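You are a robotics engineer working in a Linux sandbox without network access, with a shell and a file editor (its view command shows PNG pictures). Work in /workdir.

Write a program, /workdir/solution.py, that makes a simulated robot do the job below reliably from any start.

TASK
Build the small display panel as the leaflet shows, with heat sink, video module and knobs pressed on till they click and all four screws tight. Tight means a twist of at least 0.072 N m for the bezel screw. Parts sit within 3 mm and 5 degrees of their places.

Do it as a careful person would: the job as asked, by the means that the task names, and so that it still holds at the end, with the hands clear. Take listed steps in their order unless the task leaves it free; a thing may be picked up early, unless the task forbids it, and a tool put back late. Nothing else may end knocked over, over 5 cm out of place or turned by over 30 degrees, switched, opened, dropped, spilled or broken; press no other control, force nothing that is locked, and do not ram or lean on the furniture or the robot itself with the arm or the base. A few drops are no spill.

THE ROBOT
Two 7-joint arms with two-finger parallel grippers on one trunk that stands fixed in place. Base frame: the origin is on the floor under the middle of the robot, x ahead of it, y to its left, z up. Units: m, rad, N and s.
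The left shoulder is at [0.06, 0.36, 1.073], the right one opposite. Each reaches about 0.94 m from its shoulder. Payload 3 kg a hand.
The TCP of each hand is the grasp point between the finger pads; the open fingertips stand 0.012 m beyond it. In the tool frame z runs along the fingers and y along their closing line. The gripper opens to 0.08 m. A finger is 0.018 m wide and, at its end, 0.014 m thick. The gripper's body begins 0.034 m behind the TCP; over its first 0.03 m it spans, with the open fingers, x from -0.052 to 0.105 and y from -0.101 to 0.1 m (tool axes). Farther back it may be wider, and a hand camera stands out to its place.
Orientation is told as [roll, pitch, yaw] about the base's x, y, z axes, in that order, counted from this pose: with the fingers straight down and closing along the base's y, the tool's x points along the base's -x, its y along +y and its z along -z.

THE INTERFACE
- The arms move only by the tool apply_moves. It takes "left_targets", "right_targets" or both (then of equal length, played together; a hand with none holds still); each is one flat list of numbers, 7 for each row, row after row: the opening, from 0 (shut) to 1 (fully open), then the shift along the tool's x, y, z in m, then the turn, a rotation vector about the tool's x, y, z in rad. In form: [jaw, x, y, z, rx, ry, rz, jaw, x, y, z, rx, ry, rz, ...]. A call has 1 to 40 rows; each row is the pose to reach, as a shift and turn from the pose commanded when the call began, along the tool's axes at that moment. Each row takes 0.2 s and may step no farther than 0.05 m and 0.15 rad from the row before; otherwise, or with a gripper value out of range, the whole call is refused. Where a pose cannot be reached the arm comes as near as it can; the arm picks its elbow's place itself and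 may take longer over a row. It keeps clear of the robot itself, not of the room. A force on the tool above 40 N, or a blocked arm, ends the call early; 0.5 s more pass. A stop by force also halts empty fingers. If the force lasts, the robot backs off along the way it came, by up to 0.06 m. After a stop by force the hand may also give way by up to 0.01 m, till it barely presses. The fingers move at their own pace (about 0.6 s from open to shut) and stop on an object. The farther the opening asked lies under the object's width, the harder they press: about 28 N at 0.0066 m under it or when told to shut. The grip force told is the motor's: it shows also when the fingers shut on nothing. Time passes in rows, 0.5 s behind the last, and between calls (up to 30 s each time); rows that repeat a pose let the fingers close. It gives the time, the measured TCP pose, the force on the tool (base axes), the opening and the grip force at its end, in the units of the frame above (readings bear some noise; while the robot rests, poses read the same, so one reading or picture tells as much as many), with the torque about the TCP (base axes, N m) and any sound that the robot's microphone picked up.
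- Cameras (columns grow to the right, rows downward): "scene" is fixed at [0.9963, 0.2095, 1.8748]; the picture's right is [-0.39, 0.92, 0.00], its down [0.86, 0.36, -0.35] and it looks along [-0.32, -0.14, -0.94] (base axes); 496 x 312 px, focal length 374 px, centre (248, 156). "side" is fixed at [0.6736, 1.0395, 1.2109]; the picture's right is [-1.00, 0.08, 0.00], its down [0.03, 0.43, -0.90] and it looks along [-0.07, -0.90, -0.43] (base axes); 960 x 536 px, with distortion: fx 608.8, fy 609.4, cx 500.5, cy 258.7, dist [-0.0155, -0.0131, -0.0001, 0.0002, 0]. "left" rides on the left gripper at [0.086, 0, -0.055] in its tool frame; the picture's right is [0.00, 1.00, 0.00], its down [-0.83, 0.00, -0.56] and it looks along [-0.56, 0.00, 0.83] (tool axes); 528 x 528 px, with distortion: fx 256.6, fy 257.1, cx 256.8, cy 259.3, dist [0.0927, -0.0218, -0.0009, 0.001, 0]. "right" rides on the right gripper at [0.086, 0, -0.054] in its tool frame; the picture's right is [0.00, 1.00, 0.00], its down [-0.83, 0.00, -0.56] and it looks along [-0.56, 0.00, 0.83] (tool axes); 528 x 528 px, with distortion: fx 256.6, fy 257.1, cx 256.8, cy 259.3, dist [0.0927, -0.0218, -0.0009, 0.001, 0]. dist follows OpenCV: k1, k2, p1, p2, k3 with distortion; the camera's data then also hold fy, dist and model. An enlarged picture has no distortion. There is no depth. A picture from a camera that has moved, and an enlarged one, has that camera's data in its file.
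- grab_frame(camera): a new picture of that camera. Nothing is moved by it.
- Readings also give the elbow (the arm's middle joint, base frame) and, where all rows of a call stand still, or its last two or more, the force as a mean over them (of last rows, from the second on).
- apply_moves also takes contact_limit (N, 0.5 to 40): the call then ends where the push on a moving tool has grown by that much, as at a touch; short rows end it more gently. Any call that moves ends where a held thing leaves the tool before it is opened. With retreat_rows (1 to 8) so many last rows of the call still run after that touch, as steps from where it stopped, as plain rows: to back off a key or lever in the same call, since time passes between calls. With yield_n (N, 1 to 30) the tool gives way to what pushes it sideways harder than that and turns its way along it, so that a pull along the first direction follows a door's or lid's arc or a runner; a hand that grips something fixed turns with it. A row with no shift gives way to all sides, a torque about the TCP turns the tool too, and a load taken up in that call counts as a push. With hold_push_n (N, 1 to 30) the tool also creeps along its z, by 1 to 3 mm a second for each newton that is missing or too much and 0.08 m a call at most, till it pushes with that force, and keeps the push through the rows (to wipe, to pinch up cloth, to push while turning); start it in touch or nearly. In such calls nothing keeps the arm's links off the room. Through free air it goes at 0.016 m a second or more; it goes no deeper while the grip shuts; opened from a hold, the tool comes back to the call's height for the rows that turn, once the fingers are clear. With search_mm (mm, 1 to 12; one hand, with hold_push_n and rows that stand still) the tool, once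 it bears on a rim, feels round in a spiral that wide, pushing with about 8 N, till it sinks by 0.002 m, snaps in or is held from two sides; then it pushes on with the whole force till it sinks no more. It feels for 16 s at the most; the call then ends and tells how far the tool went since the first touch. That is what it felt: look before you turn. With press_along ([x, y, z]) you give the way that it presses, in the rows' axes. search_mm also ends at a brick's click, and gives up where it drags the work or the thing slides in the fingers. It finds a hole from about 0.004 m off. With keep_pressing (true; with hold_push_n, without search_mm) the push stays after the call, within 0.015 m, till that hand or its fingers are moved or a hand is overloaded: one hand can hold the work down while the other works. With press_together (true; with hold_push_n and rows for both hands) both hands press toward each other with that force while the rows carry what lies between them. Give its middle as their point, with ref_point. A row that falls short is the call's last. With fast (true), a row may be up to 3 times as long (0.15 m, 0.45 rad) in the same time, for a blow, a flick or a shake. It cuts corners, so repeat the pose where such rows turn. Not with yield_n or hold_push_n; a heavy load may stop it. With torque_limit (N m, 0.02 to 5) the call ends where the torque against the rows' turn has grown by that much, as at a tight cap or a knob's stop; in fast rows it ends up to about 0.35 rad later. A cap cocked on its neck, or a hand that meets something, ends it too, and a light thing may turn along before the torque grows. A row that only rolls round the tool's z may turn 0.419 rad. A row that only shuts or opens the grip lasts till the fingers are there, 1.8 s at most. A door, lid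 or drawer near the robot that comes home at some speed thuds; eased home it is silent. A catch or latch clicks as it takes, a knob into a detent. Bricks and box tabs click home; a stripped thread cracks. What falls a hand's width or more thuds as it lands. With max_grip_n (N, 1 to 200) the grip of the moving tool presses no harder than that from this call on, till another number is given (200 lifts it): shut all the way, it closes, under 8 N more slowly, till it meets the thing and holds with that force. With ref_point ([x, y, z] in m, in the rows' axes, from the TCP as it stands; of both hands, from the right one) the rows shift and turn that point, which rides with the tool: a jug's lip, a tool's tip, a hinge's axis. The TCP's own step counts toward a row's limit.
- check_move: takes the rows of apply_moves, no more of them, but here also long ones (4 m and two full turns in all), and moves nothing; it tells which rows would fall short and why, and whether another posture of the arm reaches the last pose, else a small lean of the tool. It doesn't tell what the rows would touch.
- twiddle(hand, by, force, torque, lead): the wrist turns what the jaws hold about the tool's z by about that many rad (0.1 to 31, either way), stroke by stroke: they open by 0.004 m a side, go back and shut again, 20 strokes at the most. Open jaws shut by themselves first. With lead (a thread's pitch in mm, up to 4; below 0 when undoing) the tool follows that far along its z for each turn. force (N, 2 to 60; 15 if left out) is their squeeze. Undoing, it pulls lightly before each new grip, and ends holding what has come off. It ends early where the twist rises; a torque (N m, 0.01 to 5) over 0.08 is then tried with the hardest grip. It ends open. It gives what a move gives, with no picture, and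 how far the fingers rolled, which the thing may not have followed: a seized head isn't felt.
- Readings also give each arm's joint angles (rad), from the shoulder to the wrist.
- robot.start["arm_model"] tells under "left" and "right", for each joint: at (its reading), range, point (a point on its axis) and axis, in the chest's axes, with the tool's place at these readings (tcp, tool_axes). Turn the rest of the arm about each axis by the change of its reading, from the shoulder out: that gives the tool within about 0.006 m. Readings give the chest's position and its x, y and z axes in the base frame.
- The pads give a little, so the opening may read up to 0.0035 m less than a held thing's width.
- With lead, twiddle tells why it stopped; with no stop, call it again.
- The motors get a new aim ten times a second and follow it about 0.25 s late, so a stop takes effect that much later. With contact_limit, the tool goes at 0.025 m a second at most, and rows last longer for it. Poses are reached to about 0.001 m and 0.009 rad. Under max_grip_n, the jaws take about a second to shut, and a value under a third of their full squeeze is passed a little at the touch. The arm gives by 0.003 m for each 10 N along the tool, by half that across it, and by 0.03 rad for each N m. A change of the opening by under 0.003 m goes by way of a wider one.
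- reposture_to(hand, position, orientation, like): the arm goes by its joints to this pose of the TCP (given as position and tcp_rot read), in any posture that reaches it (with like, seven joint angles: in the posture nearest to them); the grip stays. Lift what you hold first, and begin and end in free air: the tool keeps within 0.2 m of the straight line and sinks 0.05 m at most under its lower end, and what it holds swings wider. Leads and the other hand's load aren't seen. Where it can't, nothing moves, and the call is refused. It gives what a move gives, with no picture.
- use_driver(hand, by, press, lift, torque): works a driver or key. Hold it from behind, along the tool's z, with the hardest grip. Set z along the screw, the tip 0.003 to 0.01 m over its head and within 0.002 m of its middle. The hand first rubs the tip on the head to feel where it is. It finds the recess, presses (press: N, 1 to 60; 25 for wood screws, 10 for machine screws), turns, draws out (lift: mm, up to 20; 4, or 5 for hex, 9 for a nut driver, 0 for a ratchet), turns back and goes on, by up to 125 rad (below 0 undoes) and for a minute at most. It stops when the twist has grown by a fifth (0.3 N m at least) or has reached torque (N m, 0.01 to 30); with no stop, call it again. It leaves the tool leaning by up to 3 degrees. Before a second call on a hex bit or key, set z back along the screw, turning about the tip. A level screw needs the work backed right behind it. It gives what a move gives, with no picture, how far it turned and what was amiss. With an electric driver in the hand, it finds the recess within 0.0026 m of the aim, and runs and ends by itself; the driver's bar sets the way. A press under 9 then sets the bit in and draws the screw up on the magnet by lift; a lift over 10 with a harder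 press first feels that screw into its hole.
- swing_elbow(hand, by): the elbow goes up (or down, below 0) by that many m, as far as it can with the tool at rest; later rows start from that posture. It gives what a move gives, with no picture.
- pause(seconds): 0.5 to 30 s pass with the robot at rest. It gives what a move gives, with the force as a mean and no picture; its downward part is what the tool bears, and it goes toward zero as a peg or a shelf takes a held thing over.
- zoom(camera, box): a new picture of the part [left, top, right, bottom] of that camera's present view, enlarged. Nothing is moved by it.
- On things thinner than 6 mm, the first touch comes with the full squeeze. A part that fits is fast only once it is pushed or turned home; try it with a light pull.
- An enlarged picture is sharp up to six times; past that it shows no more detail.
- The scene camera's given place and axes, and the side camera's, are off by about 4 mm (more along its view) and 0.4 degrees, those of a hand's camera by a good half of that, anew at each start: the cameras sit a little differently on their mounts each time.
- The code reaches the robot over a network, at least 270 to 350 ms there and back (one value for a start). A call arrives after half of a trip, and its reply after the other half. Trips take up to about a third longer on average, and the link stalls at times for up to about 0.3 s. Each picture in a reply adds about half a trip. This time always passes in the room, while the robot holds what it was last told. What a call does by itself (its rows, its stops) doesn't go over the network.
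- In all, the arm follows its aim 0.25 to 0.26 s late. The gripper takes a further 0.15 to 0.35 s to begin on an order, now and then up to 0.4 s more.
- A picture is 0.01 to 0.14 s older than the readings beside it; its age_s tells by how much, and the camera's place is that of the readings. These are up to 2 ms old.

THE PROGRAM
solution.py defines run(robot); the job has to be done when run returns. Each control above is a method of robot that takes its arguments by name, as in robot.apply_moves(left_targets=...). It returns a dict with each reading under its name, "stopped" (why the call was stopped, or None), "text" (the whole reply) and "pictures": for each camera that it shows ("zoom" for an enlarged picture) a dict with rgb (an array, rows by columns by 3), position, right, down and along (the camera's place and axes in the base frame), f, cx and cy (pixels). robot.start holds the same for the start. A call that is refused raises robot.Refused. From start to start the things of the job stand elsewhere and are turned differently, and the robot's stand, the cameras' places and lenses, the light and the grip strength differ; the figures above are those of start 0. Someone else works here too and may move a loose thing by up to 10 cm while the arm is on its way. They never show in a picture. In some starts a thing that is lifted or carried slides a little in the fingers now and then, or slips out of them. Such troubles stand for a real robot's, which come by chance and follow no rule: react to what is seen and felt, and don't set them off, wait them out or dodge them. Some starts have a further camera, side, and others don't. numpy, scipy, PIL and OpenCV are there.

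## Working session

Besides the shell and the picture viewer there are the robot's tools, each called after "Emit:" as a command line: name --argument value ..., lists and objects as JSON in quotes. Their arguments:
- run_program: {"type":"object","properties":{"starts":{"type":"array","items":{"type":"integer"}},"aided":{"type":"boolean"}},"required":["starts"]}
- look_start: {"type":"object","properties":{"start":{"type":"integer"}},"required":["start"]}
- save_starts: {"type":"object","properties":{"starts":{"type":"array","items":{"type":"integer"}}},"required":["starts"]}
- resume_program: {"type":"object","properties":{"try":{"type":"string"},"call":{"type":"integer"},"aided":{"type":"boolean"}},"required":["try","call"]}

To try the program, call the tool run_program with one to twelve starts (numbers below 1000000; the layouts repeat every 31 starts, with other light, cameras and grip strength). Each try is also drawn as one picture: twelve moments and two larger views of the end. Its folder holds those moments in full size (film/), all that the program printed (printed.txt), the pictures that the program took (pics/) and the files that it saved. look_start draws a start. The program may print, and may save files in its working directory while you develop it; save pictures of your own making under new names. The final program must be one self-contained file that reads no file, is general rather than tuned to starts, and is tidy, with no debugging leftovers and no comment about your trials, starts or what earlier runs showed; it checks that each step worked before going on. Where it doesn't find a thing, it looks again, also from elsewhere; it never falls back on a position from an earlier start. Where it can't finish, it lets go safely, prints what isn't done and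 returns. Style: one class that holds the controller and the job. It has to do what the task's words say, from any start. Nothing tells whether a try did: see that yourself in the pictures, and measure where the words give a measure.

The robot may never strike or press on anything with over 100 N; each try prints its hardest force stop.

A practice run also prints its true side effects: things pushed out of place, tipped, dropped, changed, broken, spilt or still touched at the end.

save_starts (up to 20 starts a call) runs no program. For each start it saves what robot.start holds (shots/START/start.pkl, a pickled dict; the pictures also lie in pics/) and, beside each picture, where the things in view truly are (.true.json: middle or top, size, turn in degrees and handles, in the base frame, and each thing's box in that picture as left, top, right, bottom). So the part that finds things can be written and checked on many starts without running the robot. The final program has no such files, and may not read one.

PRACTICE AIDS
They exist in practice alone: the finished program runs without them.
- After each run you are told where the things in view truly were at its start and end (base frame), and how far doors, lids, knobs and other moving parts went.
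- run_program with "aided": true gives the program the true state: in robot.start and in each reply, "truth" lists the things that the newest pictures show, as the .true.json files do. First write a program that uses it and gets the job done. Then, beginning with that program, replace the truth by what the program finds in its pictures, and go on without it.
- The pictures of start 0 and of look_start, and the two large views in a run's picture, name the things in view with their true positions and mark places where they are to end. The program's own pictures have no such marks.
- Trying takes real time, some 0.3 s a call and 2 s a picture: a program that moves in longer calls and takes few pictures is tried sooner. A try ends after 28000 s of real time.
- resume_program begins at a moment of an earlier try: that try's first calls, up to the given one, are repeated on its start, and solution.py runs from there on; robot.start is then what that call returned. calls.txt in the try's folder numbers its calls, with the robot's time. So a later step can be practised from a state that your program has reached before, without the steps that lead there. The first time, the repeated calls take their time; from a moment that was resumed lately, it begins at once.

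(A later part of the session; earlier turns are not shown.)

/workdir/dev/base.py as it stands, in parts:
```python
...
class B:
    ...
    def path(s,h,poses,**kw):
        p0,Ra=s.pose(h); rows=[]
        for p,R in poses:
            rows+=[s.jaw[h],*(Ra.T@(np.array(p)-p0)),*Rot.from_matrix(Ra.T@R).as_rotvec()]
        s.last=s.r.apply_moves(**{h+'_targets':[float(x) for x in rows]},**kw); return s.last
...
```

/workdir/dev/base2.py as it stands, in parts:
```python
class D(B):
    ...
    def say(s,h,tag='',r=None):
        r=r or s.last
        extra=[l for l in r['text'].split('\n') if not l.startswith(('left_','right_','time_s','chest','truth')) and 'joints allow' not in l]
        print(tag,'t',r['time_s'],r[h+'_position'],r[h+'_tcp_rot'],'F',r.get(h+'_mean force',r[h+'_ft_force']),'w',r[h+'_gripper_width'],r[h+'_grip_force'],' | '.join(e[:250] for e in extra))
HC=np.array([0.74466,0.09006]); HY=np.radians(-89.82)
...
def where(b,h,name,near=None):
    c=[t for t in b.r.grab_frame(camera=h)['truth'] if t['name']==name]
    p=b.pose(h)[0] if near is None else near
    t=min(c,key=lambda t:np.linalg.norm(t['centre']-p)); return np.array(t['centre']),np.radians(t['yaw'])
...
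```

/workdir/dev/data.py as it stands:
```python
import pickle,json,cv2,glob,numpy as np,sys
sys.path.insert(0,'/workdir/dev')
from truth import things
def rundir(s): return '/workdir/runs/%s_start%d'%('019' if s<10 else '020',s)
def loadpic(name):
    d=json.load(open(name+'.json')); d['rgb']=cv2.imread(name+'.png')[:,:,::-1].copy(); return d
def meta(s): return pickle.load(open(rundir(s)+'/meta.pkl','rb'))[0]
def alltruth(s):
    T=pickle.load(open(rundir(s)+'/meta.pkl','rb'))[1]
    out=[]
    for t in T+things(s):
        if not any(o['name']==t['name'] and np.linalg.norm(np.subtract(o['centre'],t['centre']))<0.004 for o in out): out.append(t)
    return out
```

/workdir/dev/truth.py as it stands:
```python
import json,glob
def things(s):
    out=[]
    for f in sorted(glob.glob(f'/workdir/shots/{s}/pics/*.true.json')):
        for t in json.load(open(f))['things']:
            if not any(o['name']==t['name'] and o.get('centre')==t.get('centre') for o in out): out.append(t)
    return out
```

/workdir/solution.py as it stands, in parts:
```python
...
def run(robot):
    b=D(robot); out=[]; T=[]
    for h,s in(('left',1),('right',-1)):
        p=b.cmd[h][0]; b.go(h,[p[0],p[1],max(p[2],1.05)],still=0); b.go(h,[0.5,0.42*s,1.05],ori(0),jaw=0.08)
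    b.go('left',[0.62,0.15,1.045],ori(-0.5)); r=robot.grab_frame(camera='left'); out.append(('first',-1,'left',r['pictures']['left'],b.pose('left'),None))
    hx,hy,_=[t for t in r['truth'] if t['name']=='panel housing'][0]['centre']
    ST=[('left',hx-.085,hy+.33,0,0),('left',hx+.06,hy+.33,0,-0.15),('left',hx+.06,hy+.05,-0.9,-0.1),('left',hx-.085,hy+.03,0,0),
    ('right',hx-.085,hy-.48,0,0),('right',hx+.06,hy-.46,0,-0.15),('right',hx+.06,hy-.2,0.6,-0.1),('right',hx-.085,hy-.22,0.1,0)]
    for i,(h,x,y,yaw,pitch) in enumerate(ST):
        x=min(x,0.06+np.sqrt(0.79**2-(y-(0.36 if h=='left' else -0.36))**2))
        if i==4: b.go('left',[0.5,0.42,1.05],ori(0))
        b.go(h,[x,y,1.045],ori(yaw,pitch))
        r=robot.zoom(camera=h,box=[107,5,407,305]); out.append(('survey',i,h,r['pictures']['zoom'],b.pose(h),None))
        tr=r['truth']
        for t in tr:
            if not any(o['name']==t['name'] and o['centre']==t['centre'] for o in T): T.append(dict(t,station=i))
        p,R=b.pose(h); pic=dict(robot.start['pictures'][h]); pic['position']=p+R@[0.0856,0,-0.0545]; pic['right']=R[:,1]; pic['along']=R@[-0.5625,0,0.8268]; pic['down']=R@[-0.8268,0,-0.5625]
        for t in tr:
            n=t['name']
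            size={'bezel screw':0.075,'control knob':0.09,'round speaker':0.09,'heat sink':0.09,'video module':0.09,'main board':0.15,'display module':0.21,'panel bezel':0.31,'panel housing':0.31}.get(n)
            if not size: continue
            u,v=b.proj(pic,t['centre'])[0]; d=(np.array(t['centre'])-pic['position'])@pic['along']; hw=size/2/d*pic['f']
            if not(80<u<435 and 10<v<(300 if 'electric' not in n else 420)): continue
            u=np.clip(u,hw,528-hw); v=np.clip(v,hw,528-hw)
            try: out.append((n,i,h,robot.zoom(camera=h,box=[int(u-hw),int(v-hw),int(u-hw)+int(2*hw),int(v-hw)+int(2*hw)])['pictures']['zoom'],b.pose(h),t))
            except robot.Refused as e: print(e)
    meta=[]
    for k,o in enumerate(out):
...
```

View /workdir/pics/m.png

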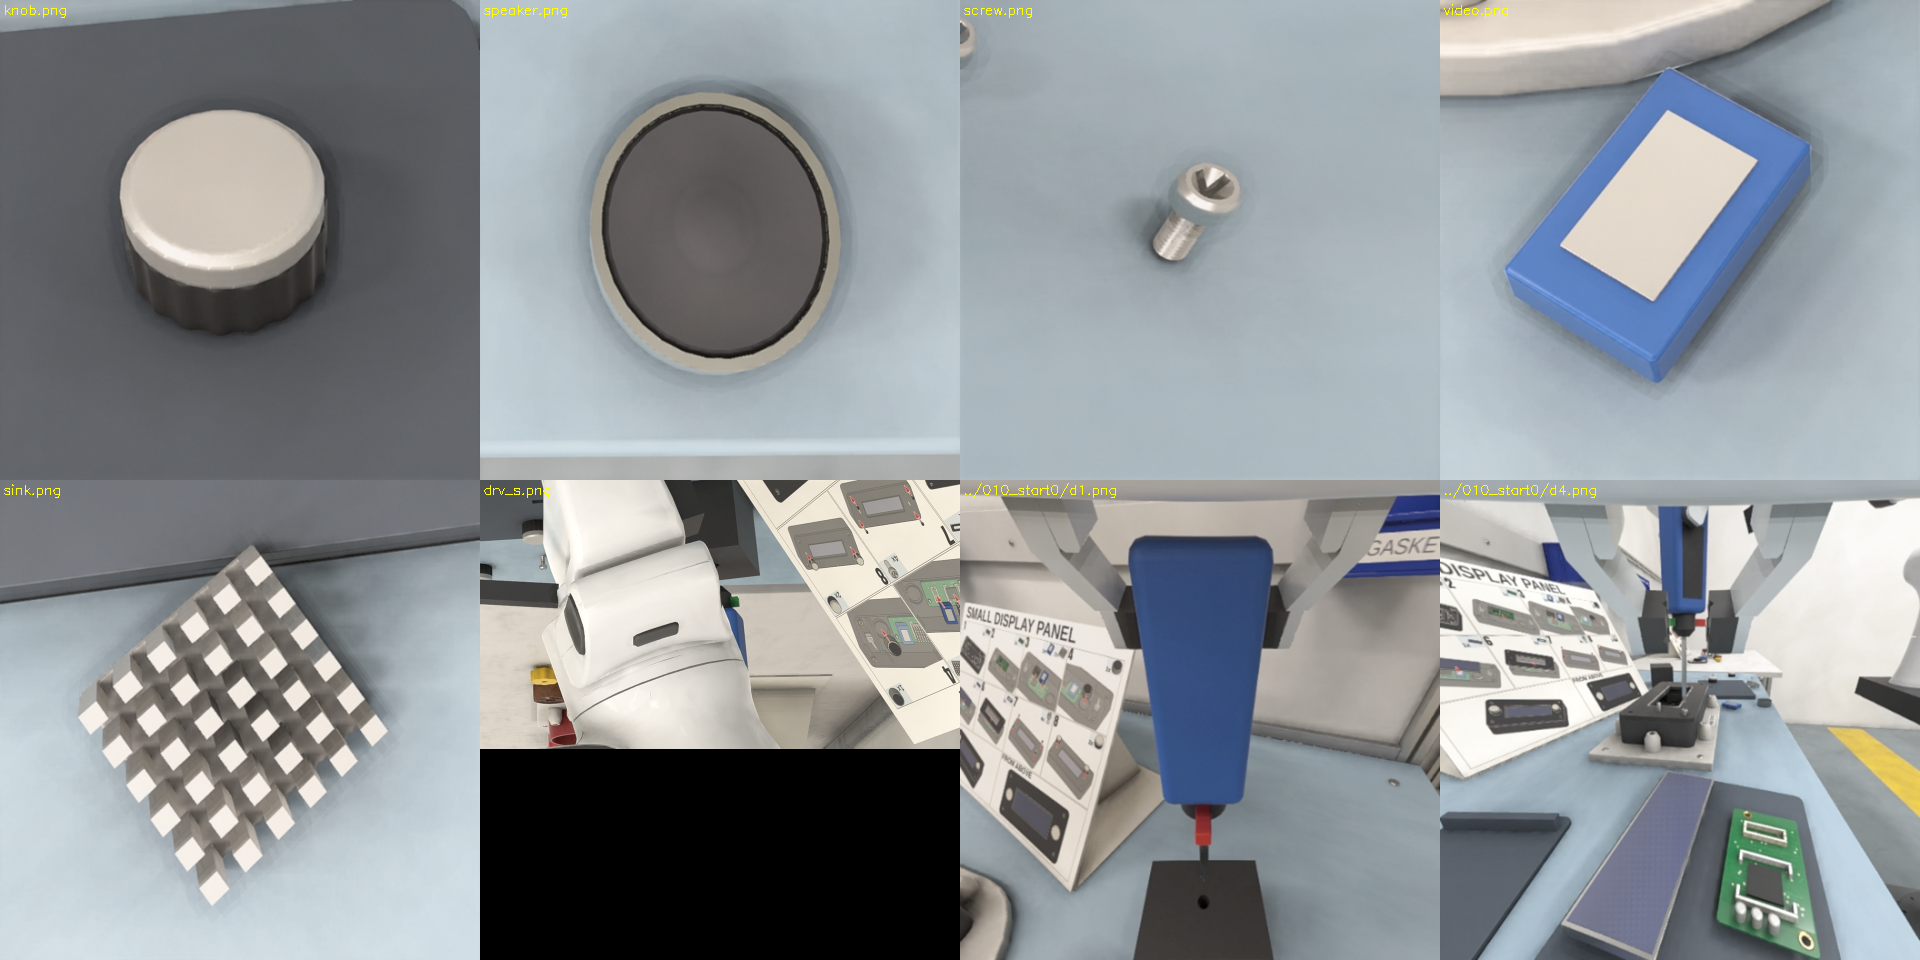

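```bash
mkdir -p /workdir/src && cd /workdir && cat > src/a_geometry.py <<'EOF'
"""Builds the small display panel with two arms, guided by the hand cameras.

Lengths are in mm and angles in degrees; only the calls to the robot use m and rad.
A pose is a 4x4 matrix. The frame of a thing lies in the middle of its underside.
"""
from itertools import combinations, product
from types import SimpleNamespace as Record

import cv2
import numpy as np
from numpy.lib.stride_tricks import sliding_window_view
from numpy.linalg import inv, norm
from scipy.ndimage import gaussian_filter1d
from scipy.optimize import least_squares
from scipy.spatial.transform import Rotation

# ---------------------------------------------------------------- geometry

X, Y, Z = np.eye(3)


def pose(x=0.0, y=0.0, z=0.0, yaw=0.0, pitch=0.0, roll=0.0):
    frame = np.eye(4)
    frame[:3, :3] = Rotation.from_euler("xyz", [roll, pitch, yaw], degrees=True).as_matrix()
    frame[:3, 3] = x, y, z
    return frame


def shifted(frame, by):
    frame = frame.copy()
    frame[:3, 3] += by
    return frame


def nudged(frame, step):
    """The frame shifted by step[:3] and turned about its origin by the vector step[3:] (rad)."""
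    frame = shifted(frame, step[:3])
    frame[:3, :3] = Rotation.from_rotvec(step[3:]).as_matrix() @ frame[:3, :3]
    return frame


def difference(frame, other):
    """The step that nudges frame to other."""
    turn = Rotation.from_matrix(other[:3, :3] @ frame[:3, :3].T).as_rotvec()
    return np.r_[other[:3, 3] - frame[:3, 3], turn]


def between(frame, other, shift, turn):
    """Poses from frame (left out) to other, at most shift mm and turn degrees apart."""
    step = difference(frame, other)
    count = int(np.ceil(max(norm(step[:3]) / shift, np.degrees(norm(step[3:])) / turn, 1)))
    return [nudged(frame, step * (i + 1) / count) for i in range(count)]


def carry(frame, points):
    return np.asarray(points, float) @ frame[:3, :3].T + frame[:3, 3]


def unit(vector):
    return vector / (norm(vector, axis=-1, keepdims=True) + 1e-12)


def heading(degrees):
    return X * np.cos(np.radians(degrees)) + Y * np.sin(np.radians(degrees))


def bearing(vector):
    return np.degrees(np.arctan2(vector[1], vector[0]))


def angle(one, other):
    return np.degrees(np.arccos(np.clip(unit(one) @ unit(other), -1, 1)))


def block(half_x, half_y, foot, top, x=0.0, y=0.0, corner=0.0):
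    """A solid: an upright box with rounded corners."""
    return [x, y, (foot + top) / 2, half_x, half_y, (top - foot) / 2, corner]


def post(radius, foot, top, x=0.0, y=0.0):
    return block(radius, radius, foot, top, x, y, radius)


def gap(points, solids):
    """Signed distance of each point from the nearest solid."""
    over = np.abs(points[..., None, :] - solids[:, :3]) - solids[:, 3:6]
    a, b, up = over[..., 0] + solids[:, 6], over[..., 1] + solids[:, 6], over[..., 2]
    side = np.hypot(a.clip(0), b.clip(0)) + np.maximum(a, b).clip(None, 0) - solids[:, 6]
    return (np.hypot(side.clip(0), up.clip(0)) + np.maximum(side, up).clip(None, 0)).min(-1)


def skin(solids, spacing):
    """Points spread over the surface of the solids."""
    points = []
    for solid in np.atleast_2d(solids):
        half, corner = solid[3:6], solid[6]
        lines = [np.linspace(-h, h, int(np.ceil(2 * h / spacing)) + 1) for h in half]
        grid = np.array(list(product(*lines)))
        grid = grid[(np.abs(grid) > half - 1e-6).any(1)]
        core = grid[:, :2].clip(corner - half[:2], half[:2] - corner)
        out = grid[:, :2] - core
        grid[:, :2] = core + unit(out) * norm(out, axis=1, keepdims=True).clip(0, corner)
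        points.append(grid + solid[:3])
    return np.vstack(points)
EOF
cat > src/b_shapes.py <<'EOF'


# ---------------------------------------------------------------- what things look like
# An edge sample holds its place, tangent and outward direction, the normals of the two faces
# that meet in it (for edges that show only as an outline), and the colour on its inner side.

ANY, LIGHT, BLUE, GREEN = range(4)
DARK, WARM, RED = -LIGHT, -BLUE, -GREEN


def sample(place, tangent, outward, colour, other_face=None):
    faces = np.zeros(6) if other_face is None else np.r_[outward, other_face]
    outward = outward if other_face is None else outward + other_face
    return np.r_[place, tangent, outward * (-1 if colour < 0 else 1), faces, abs(colour)]


def circle(radius, z, colour, count, x=0.0, y=0.0, face=None):
    return [sample([x, y, z] + radius * heading(a), heading(a + 90), heading(a), colour, face)
            for a in np.arange(count) * 360 / count]


def rectangle(half_x, half_y, z, colour, spacing, x=0.0, y=0.0, corner=0.0, face=None):
    samples = []
    for a in (0, 90, 180, 270):
        away, half = (half_y, half_x - corner) if a % 180 else (half_x, half_y - corner)
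        count = max(1, round(2 * half / spacing))
        for along in (2 * np.arange(count) + 1 - count) * half / count:
            place = [x, y, z] + away * heading(a) + along * heading(a + 90)
            samples.append(sample(place, heading(a + 90), heading(a), colour, face))
    return samples


def outline(solid, colour, spacing, fillet=0.0):
    """The edges of a solid that can make up its silhouette."""
    x, y, z, half_x, half_y, half_z, corner = solid
    cut, samples = 0.27 * fillet, []
    for face in (Z, -Z):
        level = z + face[2] * (half_z - cut)
        if corner == half_x:
            samples += circle(corner - cut, level, colour, round(6.3 * corner / spacing), x, y, face)
        else:
            samples += rectangle(half_x - cut, half_y - cut, level, colour, spacing, x, y, corner, face)
    count, step = max(1, round(2 * (half_z - fillet) / spacing)), 15 if corner else 90
    for a, i in product(np.arange(step / 2, 360, step), range(count)):
        core = np.sign(heading(a)) * [half_x - corner, half_y - corner, 0]
        place = [x, y, z + (2 * i + 1 - count) * (half_z - fillet) / count] + core + corner * heading(a)
        samples.append(sample(place, Z, heading(a - step / 2), colour, heading(a + step / 2)))
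    return samples


def shape(solids, edges, grain, fold):
    """grain: mm per cell when searching; fold: like positions in a turn, 0 for a round thing."""
    solids = np.array(solids, float)
    low, high = (solids[:, :3] - solids[:, 3:6]).min(0), (solids[:, :3] + solids[:, 3:6]).max(0)
    radius = norm(high - low) / 2
    return Record(solids=solids, edges=np.array(edges), grain=grain, fold=fold, top=high[2],
                  middle=(low + high) / 2, radius=radius, skin=skin(solids, np.clip(radius / 4, 3, 14)))


HOLES = [(-109, -42), (-109, 42), (109, -42), (109, 42)]
SHAFTS = [(-98, 0), (98, 0)]


def small_shapes():
    body, cap = post(15, 0, 14), post(14, 14, 18)
    knob = shape([body, cap], outline(post(14.7, 0, 14), DARK, 3) + outline(cap, ANY, 2.5, 1)
                 + circle(14, 14, LIGHT, 40), 0.8, 0)
    body = post(17, 0, 15)
    speaker = shape([body], outline(body, ANY, 3) + circle(15.4, 15, DARK, 48), 0.6, 0)
    body, plug = block(13, 20, 5, 14, corner=1), block(4, 14, 0, 5)
    video = shape([body, plug], outline(body, BLUE, 3, 1) + rectangle(8, 13, 14, WARM, 2), 1.2, 2)
    pins = [edge for x, y in product(np.linspace(-13.75, 13.75, 6), repeat=2)
            for edge in rectangle(1.25, 1.25, 13, LIGHT, 3, x, y)]
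    sink = shape([block(15, 15, 0, 13)], pins + rectangle(15, 15, 0, ANY, 2.5, face=-Z), 0.6, 4)
    head, shank = post(4.75, 12, 15.7), post(2.4, 0, 12)
    screw = shape([head, shank], outline(head, ANY, 0.8, 1) + outline(shank, ANY, 1.2), 0.35, 0)
    return dict(knob=knob, speaker=speaker, video=video, sink=sink, screw=screw)


SHAPES = small_shapes()
EOF
cat > src/c_vision.py <<'EOF'


# ---------------------------------------------------------------- vision

CHANNELS = np.array([[1 / 3, 1 / 3, 1 / 3], [-0.7, 0, 0.7], [-0.5, 1, -0.5]], np.float32)
SIGHT_STEPS = np.array([1, 2, 3, 4.5, 6, 8, 10, 12.5, 15, 19, 25, 33, 45, 60, 80])
DIRECTIONS = 16


def make_view(picture, hand, mount):
    """An enlarged picture with its camera's pose; mount corrects the pose that came with it."""
    told = np.eye(4)
    axes = np.column_stack([picture["right"], picture["down"], picture["along"]])
    told[:3, :3], told[:3, 3] = Rotation.from_matrix(axes).as_matrix(), 1000 * np.array(picture["position"])
    return Record(image=picture["rgb"].astype(np.float32), hand=hand, told=told, pose=told @ mount,
                  focal=picture["f"], centre=np.array([picture["cx"], picture["cy"]]) - 0.5)


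def project(view, points):
    local = (points - view.pose[:3, 3]) @ view.pose[:3, :3]
    return local[..., :2] / local[..., 2:].clip(1) * view.focal + view.centre


def in_picture(view, pixels):
    return ((pixels > 3) & (pixels < np.array(view.image.shape[1::-1]) - 4)).all(-1)


def onto_level(view, points, level):
    """Where the lines of sight through the points cross a height."""
    eye = view.pose[:3, 3]
    return eye + (points - eye) * ((level - eye[2]) / (points - eye)[..., 2:])


def plan_view(view, centre, cells, grain):
    """The picture laid onto a level square about centre: colours, what is in view, and places."""
    offsets = np.arange(-cells, cells + 1) * grain
    places = centre + offsets[:, None, None] * X + offsets[None, :, None] * Y
    pixels = project(view, places).astype(np.float32)
    shrink = grain * view.focal / norm(centre - view.pose[:3, 3])
    smooth = cv2.GaussianBlur(view.image, (0, 0), max(0.3, 0.4 * shrink))
    colours = cv2.remap(smooth, pixels, None, cv2.INTER_LINEAR, borderMode=cv2.BORDER_REPLICATE)
    return colours, in_picture(view, pixels), places


def seen_edges(form, frame, view, screens=()):
    """The edge samples that neither the thing itself nor a screen (pose, solids) hides."""
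    edges = form.edges
    sight = unit(carry(inv(frame), view.pose[:3, 3]) - edges[:, :3])
    shows = (sight * edges[:, 9:12]).sum(1) * (sight * edges[:, 12:15]).sum(1) <= 0
    edges, sight = edges[shows], sight[shows]
    rays = edges[:, None, :3] + sight[:, None] * SIGHT_STEPS[:, None]
    free = gap(rays, form.solids).min(1) > -0.45
    for place, solids in screens:
        free &= gap(carry(inv(place) @ frame, rays), solids).min(1) > -0.2
    return edges[free]


def across(mapping, edges):
    """Places and outward normals of edge samples under a mapping into a plane."""
    places = mapping(edges[:, :3])
    normals = unit(mapping(edges[:, :3] + 0.1 * edges[:, 3:6]) - places)[:, ::-1] * [1, -1]
    outward = mapping(edges[:, :3] + 0.1 * edges[:, 6:9]) - places
    return places, normals * np.where((normals * outward).sum(1) < 0, -1, 1)[:, None]


def edge_maps(view, centre, cells, grain):
    """For each colour and direction, how much each cell speaks for (+) or against (-) such an edge."""
    colours, valid, _ = plan_view(view, centre, cells, grain)
    channels = cv2.GaussianBlur(np.log(colours + 12) @ CHANNELS.T, (0, 0), 0.6)
    falls = -np.stack(np.gradient(channels, axis=(0, 1)), -1)
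    sizes = norm(falls, axis=-1)
    ways = np.array([heading(a)[:2] for a in np.arange(DIRECTIONS) * 360 / DIRECTIONS], np.float32)
    votes = np.square(np.square((unit(falls) @ ways.T).clip(0))) * (sizes ** 2 / (sizes ** 2 + 0.03 ** 2))[..., None]
    either = votes.max(2, keepdims=True)
    votes = np.concatenate([np.maximum(either, np.roll(either, DIRECTIONS // 2, -1)), votes], 2)
    votes = np.ascontiguousarray(votes.reshape(*valid.shape, -1), np.float32)
    votes = 0.75 * cv2.dilate(votes, np.ones((3, 3))) + 0.25 * votes
    return np.ascontiguousarray(((votes - 0.4) * valid[..., None]).transpose(2, 0, 1), np.float32)


def search(form, views, frames, reach, keep):
    """Tries each frame at every level shift up to reach, and returns the best few."""
    centre = np.mean([carry(frame, form.middle) for frame in frames], 0)
    shifts, extent = int(reach / form.grain), int(1.7 * form.radius / form.grain) + 8
    scores = np.zeros((len(frames), 2 * shifts + 1, 2 * shifts + 1), np.float32)
    for view in views:
        maps = edge_maps(view, centre, shifts + extent, form.grain)
        windows = sliding_window_view(maps, scores.shape[1:], (1, 2))
        for score, frame in zip(scores, frames):
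            edges = seen_edges(form, frame, view)
            places, normals = across(lambda p: onto_level(view, carry(frame, p), centre[2])[:, :2], edges)
            i, j = (np.rint((places - centre[:2]) / form.grain).astype(int).clip(-extent, extent) + extent).T
            way = np.rint(bearing(normals.T) * DIRECTIONS / 360).astype(int) % DIRECTIONS
            score += windows[edges[:, 15].astype(int) * DIRECTIONS + way, i, j].sum(0)
    best = []
    for k in np.argsort(-scores.max((1, 2)))[:keep]:
        i, j = np.unravel_index(scores[k].argmax(), scores[k].shape)
        best.append(shifted(frames[k], form.grain * ((i - shifts) * X + (j - shifts) * Y)))
    return best


def match_edges(form, frame, view, reach, screens=()):
    """Looks across each edge sample, up to reach mm, for its edge in the picture."""
    edges = seen_edges(form, frame, view, screens)
    pixels, normals = across(lambda p: project(view, carry(frame, p)), edges)
    scale = view.focal / carry(inv(view.pose) @ frame, form.middle)[2]
    span = max(reach * scale, 2.5)
    offsets = np.arange(-span - 3, span + 3, 0.25)
    inside = in_picture(view, pixels)
    edges, pixels, normals = edges[inside], pixels[inside], normals[inside]
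    if len(edges) < 6:
        return None
    lines = pixels[:, None] + normals[:, None] * offsets[:, None]
    beside = (normals[:, ::-1] * [1, -1])[:, None]
    profiles = np.mean([cv2.remap(view.image, (lines + k * beside).astype(np.float32), None, cv2.INTER_CUBIC,
                                  borderMode=cv2.BORDER_REPLICATE) for k in (-1.5, 0, 1.5)], 0)
    falls = -4 * gaussian_filter1d(profiles, 3.5, axis=1, order=1) @ CHANNELS.T
    falls = np.concatenate([norm(falls, axis=2, keepdims=True), falls], 2)
    rows = np.arange(len(edges))
    strength = falls[rows, :, edges[:, 15].astype(int)] / (profiles.mean((1, 2)) + 12)[:, None]
    peak = (strength >= np.roll(strength, 1, 1)) & (strength > np.roll(strength, -1, 1)) & (np.abs(offsets) <= span)
    merit = np.sqrt(strength.clip(0)) * peak * (1 - 0.5 * (offsets / span) ** 2)
    best = merit.argmax(1)
    found = (strength * peak)[rows, best].clip(0)
    return Record(view=view, points=edges[:, :3], pixels=lines[rows, best], normals=normals, scale=scale,
                  span=span, miss=offsets[best], weight=found ** 2 / (found ** 2 + 0.012 ** 2))


def misses(match, frame):
    return ((project(match.view, carry(frame, match.points)) - match.pixels) * match.normals).sum(1)


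def fit(form, frame, views, slack, reach=None, screens=()):
    """Moves frame till the thing's edges lie on those in the pictures.

    slack tells how far it may be off: in level shift, in height (mm) and in tilt (degrees).
    Returns the pose, the share of the edges that were found, and the weight of evidence.
    """
    start = frame = frame @ pose(*form.middle)
    back = pose(*-form.middle)
    stiffness = np.diag(1 / np.r_[slack[0], slack[0], slack[1], np.radians([slack[2], slack[2], 20])] ** 2)
    reach = reach or 2 * form.grain
    for share in (1, 0.7, 0.45, 0.3, 0.2):
        matches = [m for view in views if (m := match_edges(form, frame @ back, view, share * reach, screens))]
        for _ in range(3):
            normal, pull = stiffness.copy(), stiffness @ difference(frame, start)
            for m in matches:
                camera, places = m.view.pose, carry(frame @ back, m.points)
                local = carry(inv(camera), places)
                slope = np.c_[m.normals, -(m.normals * local[:, :2]).sum(1) / local[:, 2]]
                slope = slope * (m.view.focal / local[:, 2:]) @ camera[:3, :3].T
                slope = np.c_[slope, np.cross(places - frame[:3, 3], slope)]
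                miss = misses(m, frame @ back)
                weighted = slope.T * (0.3 * m.weight / (1 + (3 * miss / m.span) ** 2))
                normal += weighted @ slope
                pull -= weighted @ miss
            frame = nudged(frame, np.linalg.solve(normal, pull))
    frame = frame @ back
    hits = [m.weight / (1 + (misses(m, frame) / max(1.2, 0.3 * m.scale)) ** 4) for m in matches]
    hits = np.concatenate(hits + [np.zeros(1)])
    return Record(pose=frame, quality=hits.mean(), evidence=(hits - 0.4).sum())


def resting(form, place, leans):
    """Poses of a thing that rests on place with each of the leans, in all directions."""
    step = min(15, np.degrees(2.6 * form.grain / form.radius))
    spins = np.arange(0, 360 / form.fold, step) if form.fold else [0]
    frames = []
    for lean in leans:
        if lean % 180 == 0:
            turns = [pose(yaw=spin, pitch=lean) for spin in spins]
        elif lean < 60:
            turns = [pose(yaw=way, pitch=lean) @ pose(yaw=spin - way)
                     for way in np.arange(0, 360, 30 if lean > 20 else 60) for spin in spins]
        else:
            sides = np.arange(0, 360 / form.fold, 90) if form.fold else [0]
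            turns = [pose(yaw=way, pitch=lean) @ pose(yaw=side) for way in np.arange(0, 360, step) for side in sides]
        for turn in turns:
            low = carry(turn, form.skin)[:, 2].min()
            frames.append(shifted(turn, place - carry(turn, form.middle) * [1, 1, 0] - low * Z))
    return frames
EOF
cat > dev/lib.py <<'EOF'
import glob,sys,os
os.environ['OMP_NUM_THREADS']='1'; os.environ['OPENBLAS_NUM_THREADS']='1'
sys.path.insert(0,'/workdir/dev')
exec(compile(''.join(open(f).read() for f in sorted(glob.glob('/workdir/src/*.py'))),'all','exec'))
from data import *
np.set_printoptions(precision=2,suppress=True,linewidth=200)
NAME={'bezel screw':'screw','control knob':'knob','round speaker':'speaker','heat sink':'sink','video module':'video','main board':'board','display module':'display','panel bezel':'bezel','panel housing':'housing','electric cross screwdriver':'driver'}
def draw(view,form,frame,scale=1,screens=(),im=None,col=(0,0,255),text=None):
    if im is None: im=cv2.resize(((view.image[:,:,::-1]/255)**0.75*255).astype(np.uint8),None,fx=scale,fy=scale)
    for p in project(view,carry(frame,seen_edges(form,frame,view,screens)[:,:3])):
        if np.abs(p).max()<5000: cv2.circle(im,tuple(int(round((a+.5)*scale*8-4)) for a in p),10,col,-1,cv2.LINE_AA,3)
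    if text: cv2.putText(im,text,(3,14),0,0.45,(0,255,255),1)
    return im
def sheet(ims,cols,size,out='/workdir/pics/m.png'):
    ims=[cv2.resize(i,(size,size),interpolation=cv2.INTER_AREA) for i in ims]; ims+=[ims[0]*0]*(-len(ims)%cols)
    cv2.imwrite(out,np.vstack([np.hstack(ims[i:i+cols]) for i in range(0,len(ims),cols)]))
def zooms(kind,starts=range(20)):
    for s in starts:
        for n,i,h,f,P,t in meta(s):
            if NAME.get(n,n)==kind: yield s,f,make_view(loadpic(rundir(s)+'/'+f),h,np.eye(4)),t
EOF
cat > dev/t1.py <<'EOF'
from lib import *
import time
kind=sys.argv[1]; F=SHAPES[kind]; out=[]; t0=time.time()
for s,f,v,t in zooms(kind):
    c=np.array(t['centre'])*1e3; c[2]=t['foot_top_z'][0]*1e3
    fr=resting(F,c+[4,-3,0],[0] if t['tilt']<3 else [0,15,30,78] if kind=='screw' else [0,15,30])
    r=max((fit(F,g,[v],(20,2,3 if t['tilt']<3 else 10)) for g in search(F,[v],fr,12,3)),key=lambda r:r.evidence)
    e=carry(r.pose,F.middle)-np.array(t['centre'])*1e3
    out.append((r.quality,s,f,e,angle(r.pose[:3,2],Z),t['tilt'],draw(v,F,r.pose,text='%d %s %.2f'%(s,f,r.quality))[100:428,100:428]))
out.sort(key=lambda o:o[0])
print(kind,len(out),'time',(time.time()-t0)/len(out),'q',np.percentile([o[0] for o in out],[0,5,25,50,90]),'mean err',np.median([o[3] for o in out],0),'tilt err',np.percentile([abs(o[4]-o[5]) for o in out],[50,90,100]))
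for o in out[:6]: print('  %.2f'%o[0],*o[1:4],'%.1f'%o[4],o[5])
sheet([o[6] for o in out[:6]+out[len(out)//2:len(out)//2+2]],8,240,'/workdir/pics/t_%s.png'%kind)
EOF
cd dev; for k in knob speaker video sink screw; do python t1.py $k; done; python -c "
import cv2,numpy as np
cv2.imwrite('/workdir/pics/m.png',np.vstack([cv2.imread('/workdir/pics/t_%s.png'%k) for k in 'knob speaker video sink screw'.split()]))"
```

```text
knob 96 time 0.051238747934500374 q [0.   0.   0.49 0.54 0.61] mean err [-0.14  0.08  0.4 ] tilt err [4.47 6.65 7.51]
  0.00 1 k07 [ -8. -15.   0.] 0.0 0
  0.00 2 k09 [ -8. -15.   0.] 0.0 0
  0.00 4 k24 [ -8. -15.   0.] 0.0 0
  0.00 5 k05 [ -8. -15.   0.] 0.0 0
  0.00 8 k28 [ -8. -15.   0.] 0.0 0
  0.00 9 k23 [ -8. -15.   0.] 0.0 0
speaker 39 time 0.06696122731917943 q [0.   0.   0.9  0.94 0.98] mean err [0.38 0.03 0.17] tilt err [0.77 2.2  3.63]
  0.00 2 k25 [ -8.  -15.    0.5] 0.0 0
  0.00 4 k03 [ -8.  -15.    0.5] 0.0 0
  0.00 7 k06 [ -8.  -15.    0.5] 0.0 0
  0.00 9 k21 [ -8.  -15.    0.5] 0.0 0
  0.00 18 k06 [ -8.  -15.    0.5] 0.0 0
  0.60 19 k10 [0.97 9.32 0.08] 2.3 0
video 48 time 0.11758016049861908 q [0.   0.   0.86 0.9  0.96] mean err [-0.04 -0.46  0.  ] tilt err [0.84 2.7  7.09]
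  0.00 2 k05 [ -8. -15.   0.] 0.0 0
  0.00 3 k25 [ -8. -15.   0.] 0.0 0
  0.00 4 k08 [ -8. -15.   0.] 0.0 0
  0.00 6 k07 [ -8. -15.   0.] 0.0 0
  0.81 18 k24 [ 2.75 -1.29 -0.25] 1.0 0
  0.83 18 k36 [ 4.6  -1.31 -0.56] 0.9 0
sink 52 time 0.12563146536166853 q [0.   0.   0.69 0.75 0.81] mean err [-0.55 -1.03 -0.63] tilt err [0.99 2.28 3.33]
  0.00 1 k26 [ -8.  -15.    0.5] 0.0 0
  0.00 2 k08 [ -8.  -15.    0.5] 0.0 0
  0.00 3 k07 [ -8.  -15.    0.5] 0.0 0
  0.00 8 k07 [ -8.  -15.    0.5] 0.0 0
  0.00 12 k21 [ -8.  -15.    0.5] 0.0 0
  0.00 13 k07 [ -8.  -15.    0.5] 0.0 0
screw 185 time 0.06830551688735549 q [0.   0.   0.78 0.84 0.9 ] mean err [-0.02 -0.04 -0.23] tilt err [1.32 2.5  3.74]
  0.00 0 k05 [ -7.9  -14.9   -0.15] 0.0 0
  0.00 1 k27 [ -7.9  -14.9   -0.15] 0.0 0
  0.00 2 k26 [ -7.9  -14.9   -0.15] 0.0 0
  0.00 2 k29 [ -7.9  -14.9   -0.15] 0.0 0
  0.00 3 k08 [ -7.9  -14.9   -0.15] 0.0 0
  0.00 3 k09 [ -7.9  -14.9   -0.15] 0.0 0
```

View /workdir/pics/m.png

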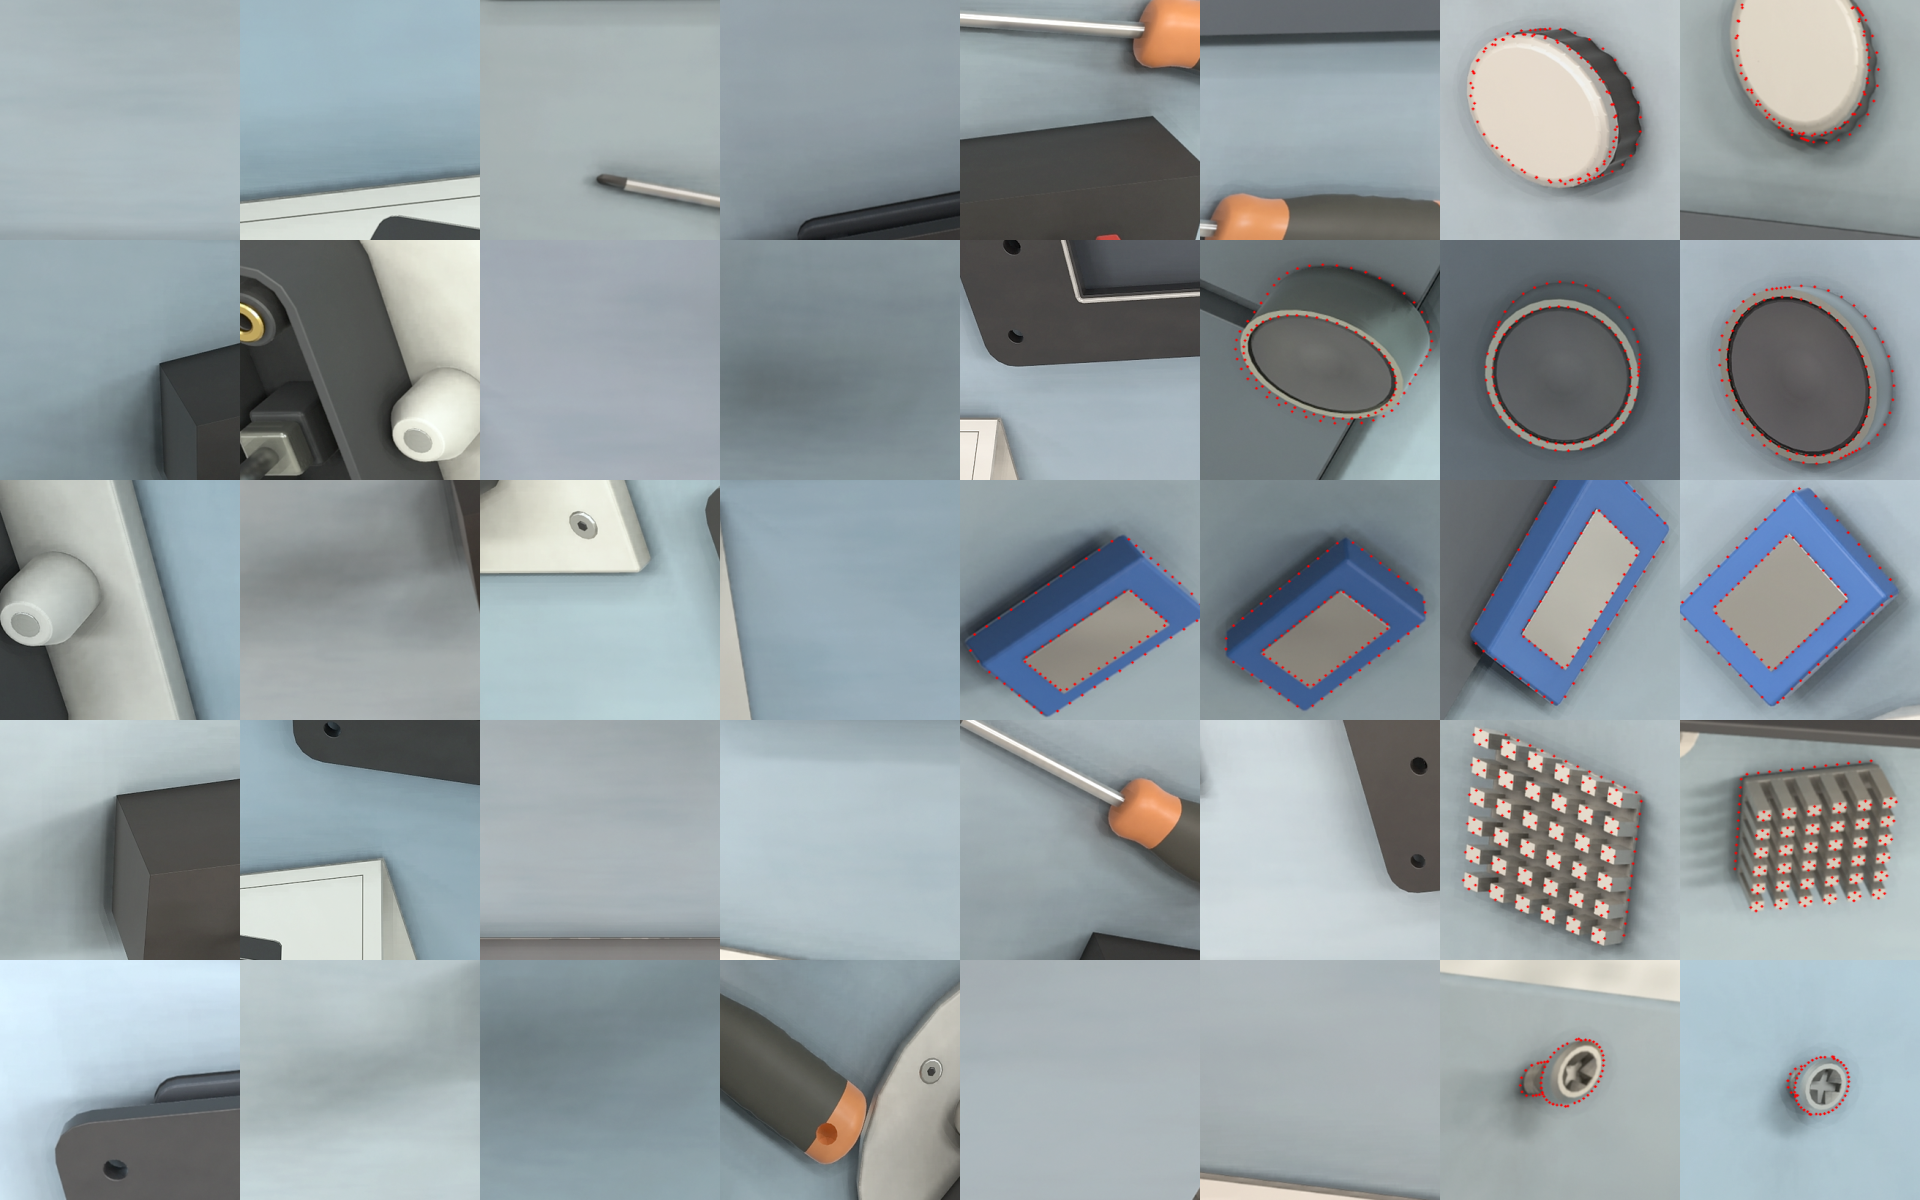

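```bash
cd /workdir/dev && python - <<'EOF'
s=open('lib.py').read()
s=s.replace("""            if NAME.get(n,n)==kind: yield s,f,make_view(loadpic(rundir(s)+'/'+f),h,np.eye(4)),t""","""            if NAME.get(n,n)==kind:
                v=make_view(loadpic(rundir(s)+'/'+f),h,np.eye(4))
                if t is None or in_picture(v,project(v,np.array(t['centre'])*1e3)): yield s,f,v,t""")
s+='''
def tune(build,x0,cases,slack=(20,2,0.3),rounds=4,reach=None,grain_reach=1.0):
    """cases: list of [views, pose]; Gauss-Newton on the model's parameters with poses refitted"""
    x=np.array(x0,float)
    for it in range(rounds):
        F=build(x); A=np.eye(len(x))*1.0; b=np.zeros(len(x)); qs=[]
        D=[]
        for k in range(len(x)):
            G=build(x+1e-4*np.eye(len(x))[k])
            if len(G.edges)!=len(F.edges): G=build(x-1e-4*np.eye(len(x))[k]); D.append(-(G.edges[:,:3]-F.edges[:,:3])/1e-4)
            else: D.append((G.edges[:,:3]-F.edges[:,:3])/1e-4)
        idx={tuple(p):i for i,p in enumerate(F.edges[:,:3])}
        for c in cases:
            r=fit(F,c[1],c[0],slack,reach); qs.append(r.quality)
            J=[];E=[];W=[]
            for v in c[0]:
                m=match_edges(F,r.pose,v,grain_reach*(1 if it<2 else 0.5))
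                if m is None: continue
                e=misses(m,r.pose); ii=[idx[tuple(p)] for p in m.points]; P=m.points; cols=[]
                for d in D:
                    m.points=P+0.01*d[ii]; cols.append((misses(m,r.pose)-e)/0.01)
                m.points=P
                for k in range(6): cols.append((misses(m,nudged(r.pose,np.eye(6)[k]*1e-4))-e)/1e-4)
                J.append(np.array(cols).T);E.append(e);W.append(0.3*m.weight/(1+(2*e/m.span)**2))
            if not J: continue
            J=np.vstack(J);E=np.concatenate(E);W=np.concatenate(W); n=len(x)
            N=J.T*W@J; g=-J.T*W@E
            S=np.diag(1/np.r_[slack[0],slack[0],slack[1],np.radians([slack[2],slack[2],20])]**2); N[n:,n:]+=S; g[n:]+=S@difference(r.pose,c[1])
            K=N[:n,n:]@inv(N[n:,n:]); A+=N[:n,:n]-K@N[n:,:n]; b+=g[:n]-K@g[n:]
        print('  q',np.percentile(qs,[5,50]).round(3),x.round(2))
        x=x+np.linalg.solve(A,b)
    return x
'''
open('lib.py','w').write(s)
EOF
cat > t2.py <<'EOF'
from lib import *
def knob(x):
    body,cap=post(x[0],0,x[1]),post(x[2],x[1],18)
    return shape([body,cap],circle(x[0],x[3],DARK,32,face=-Z)+circle(x[4],x[5],ANY,32,face=Z)+circle(x[2],x[1],LIGHT,40),0.8,0)
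def speaker(x):
    return shape([post(17,0,15)],circle(x[0],x[1],ANY,32,face=-Z)+circle(x[2],x[3],ANY,32)+circle(x[4],15,DARK,48),0.6,0)
def video(x):
    return shape([block(13,20,x[0],x[1],corner=1)],rectangle(x[2],x[3],x[0],BLUE,3.1,face=-Z,corner=1)+rectangle(x[2],x[3],x[1],BLUE,3.1,face=Z,corner=1)+rectangle(x[4],x[5],14,WARM,2.1),1.2,2)
def sink(x):
    pins=[e for a,b in product(np.linspace(-x[0],x[0],6),repeat=2) for e in rectangle(x[1],x[1],x[2],LIGHT,3,a,b)]
    return shape([block(15,15,0,x[2])],pins+rectangle(x[3],x[3],x[4],ANY,2.6,face=-Z),0.6,4)
def screw(x):
    return shape([post(x[0],x[1],x[3]),post(x[4],0,12)],circle(x[0],x[1],ANY,32,face=-Z)+circle(x[2],x[3],ANY,32,face=Z)+outline(post(x[4],x[5],12),ANY,1.25),0.35,0)
for kind,build,x0 in [('knob',knob,[14.7,14.5,14.5,0,14.2,17.8]),('speaker',speaker,[17,0,17,15,15.4]),('video',video,[5.3,13.7,12.8,19.8,8,13]),('sink',sink,[13.75,1.25,13,15,0]),('screw',screw,[4.6,12.2,4.4,15.4,2.4,0])]:
    F=build(np.array(x0,float)); cases=[]
    for s,f,v,t in list(zooms(kind))[:70]:
        if t['tilt']>1: continue
        c=np.array(t['centre'])*1e3; c[2]=t['foot_top_z'][0]*1e3
        cases.append([[v],search(F,[v],resting(F,c,[0]),10,1)[0]])
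    print(kind,len(cases)); print(tune(build,x0,cases,(20,0.7,0.1),5))
EOF
python t2.py
```

```text
knob 70
  q [0.45 0.59] [14.7 14.5 14.5  0.  14.2 17.8]
  q [0.52 0.64] [14.67 14.47 14.6   0.55 14.36 17.53]
  q [0.54 0.74] [14.69 14.05 14.66  1.34 14.43 17.49]
  q [0.58 0.81] [14.7  13.93 14.67  1.54 14.44 17.59]
  q [0.64 0.84] [14.72 13.77 14.66  1.73 14.44 17.7 ]
[14.74 13.65 14.66  1.91 14.43 17.77]
speaker 33
  q [0.62 0.92] [17.   0.  17.  15.  15.4]
  q [0.73 0.94] [16.75 -0.17 16.96 14.99 15.4 ]
  q [0.74 0.95] [16.65 -0.1  16.95 14.99 15.39]
  q [0.67 0.94] [16.64 -0.08 16.95 14.99 15.39]
  q [0.67 0.94] [16.63 -0.06 16.95 14.99 15.39]
[16.63 -0.01 16.95 14.99 15.39]
video 39
  q [0.54 0.71] [ 5.3 13.7 12.8 19.8  8.  13. ]
  q [0.82 0.94] [ 5.07 13.15 12.97 20.07  8.16 13.23]
  q [0.86 0.96] [ 5.09 12.96 13.05 20.17  8.17 13.26]
  q [0.84 0.96] [ 5.14 12.87 13.09 20.22  8.18 13.27]
  q [0.84 0.96] [ 5.16 12.84 13.1  20.23  8.18 13.27]
[ 5.17 12.82 13.11 20.24  8.18 13.27]
sink 38
  q [0.63 0.73] [13.75  1.25 13.   15.    0.  ]
  q [0.93 0.96] [13.58  1.42 13.04 14.75  0.15]
  q [0.94 0.97] [13.58  1.43 13.13 14.64  0.43]
  q [0.94 0.97] [13.57  1.43 13.28 14.63  0.61]
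  q [0.93 0.97] [13.57  1.43 13.42 14.62  0.77]
[13.56  1.42 13.57 14.61  0.94]
screw 66
  q [0.66 0.81] [ 4.6 12.2  4.4 15.4  2.4  0. ]
  q [0.63 0.81] [ 4.46 12.    4.36 14.77  2.37  0.89]
  q [0.6  0.78] [ 4.39 11.87  4.3  14.65  2.37  1.14]
  q [0.62 0.8 ] [ 4.41 11.96  4.37 14.55  2.37  1.16]
  q [0.65 0.8 ] [ 4.42 11.99  4.43 14.47  2.37  1.19]
[ 4.42 12.01  4.48 14.42  2.38  1.22]
```

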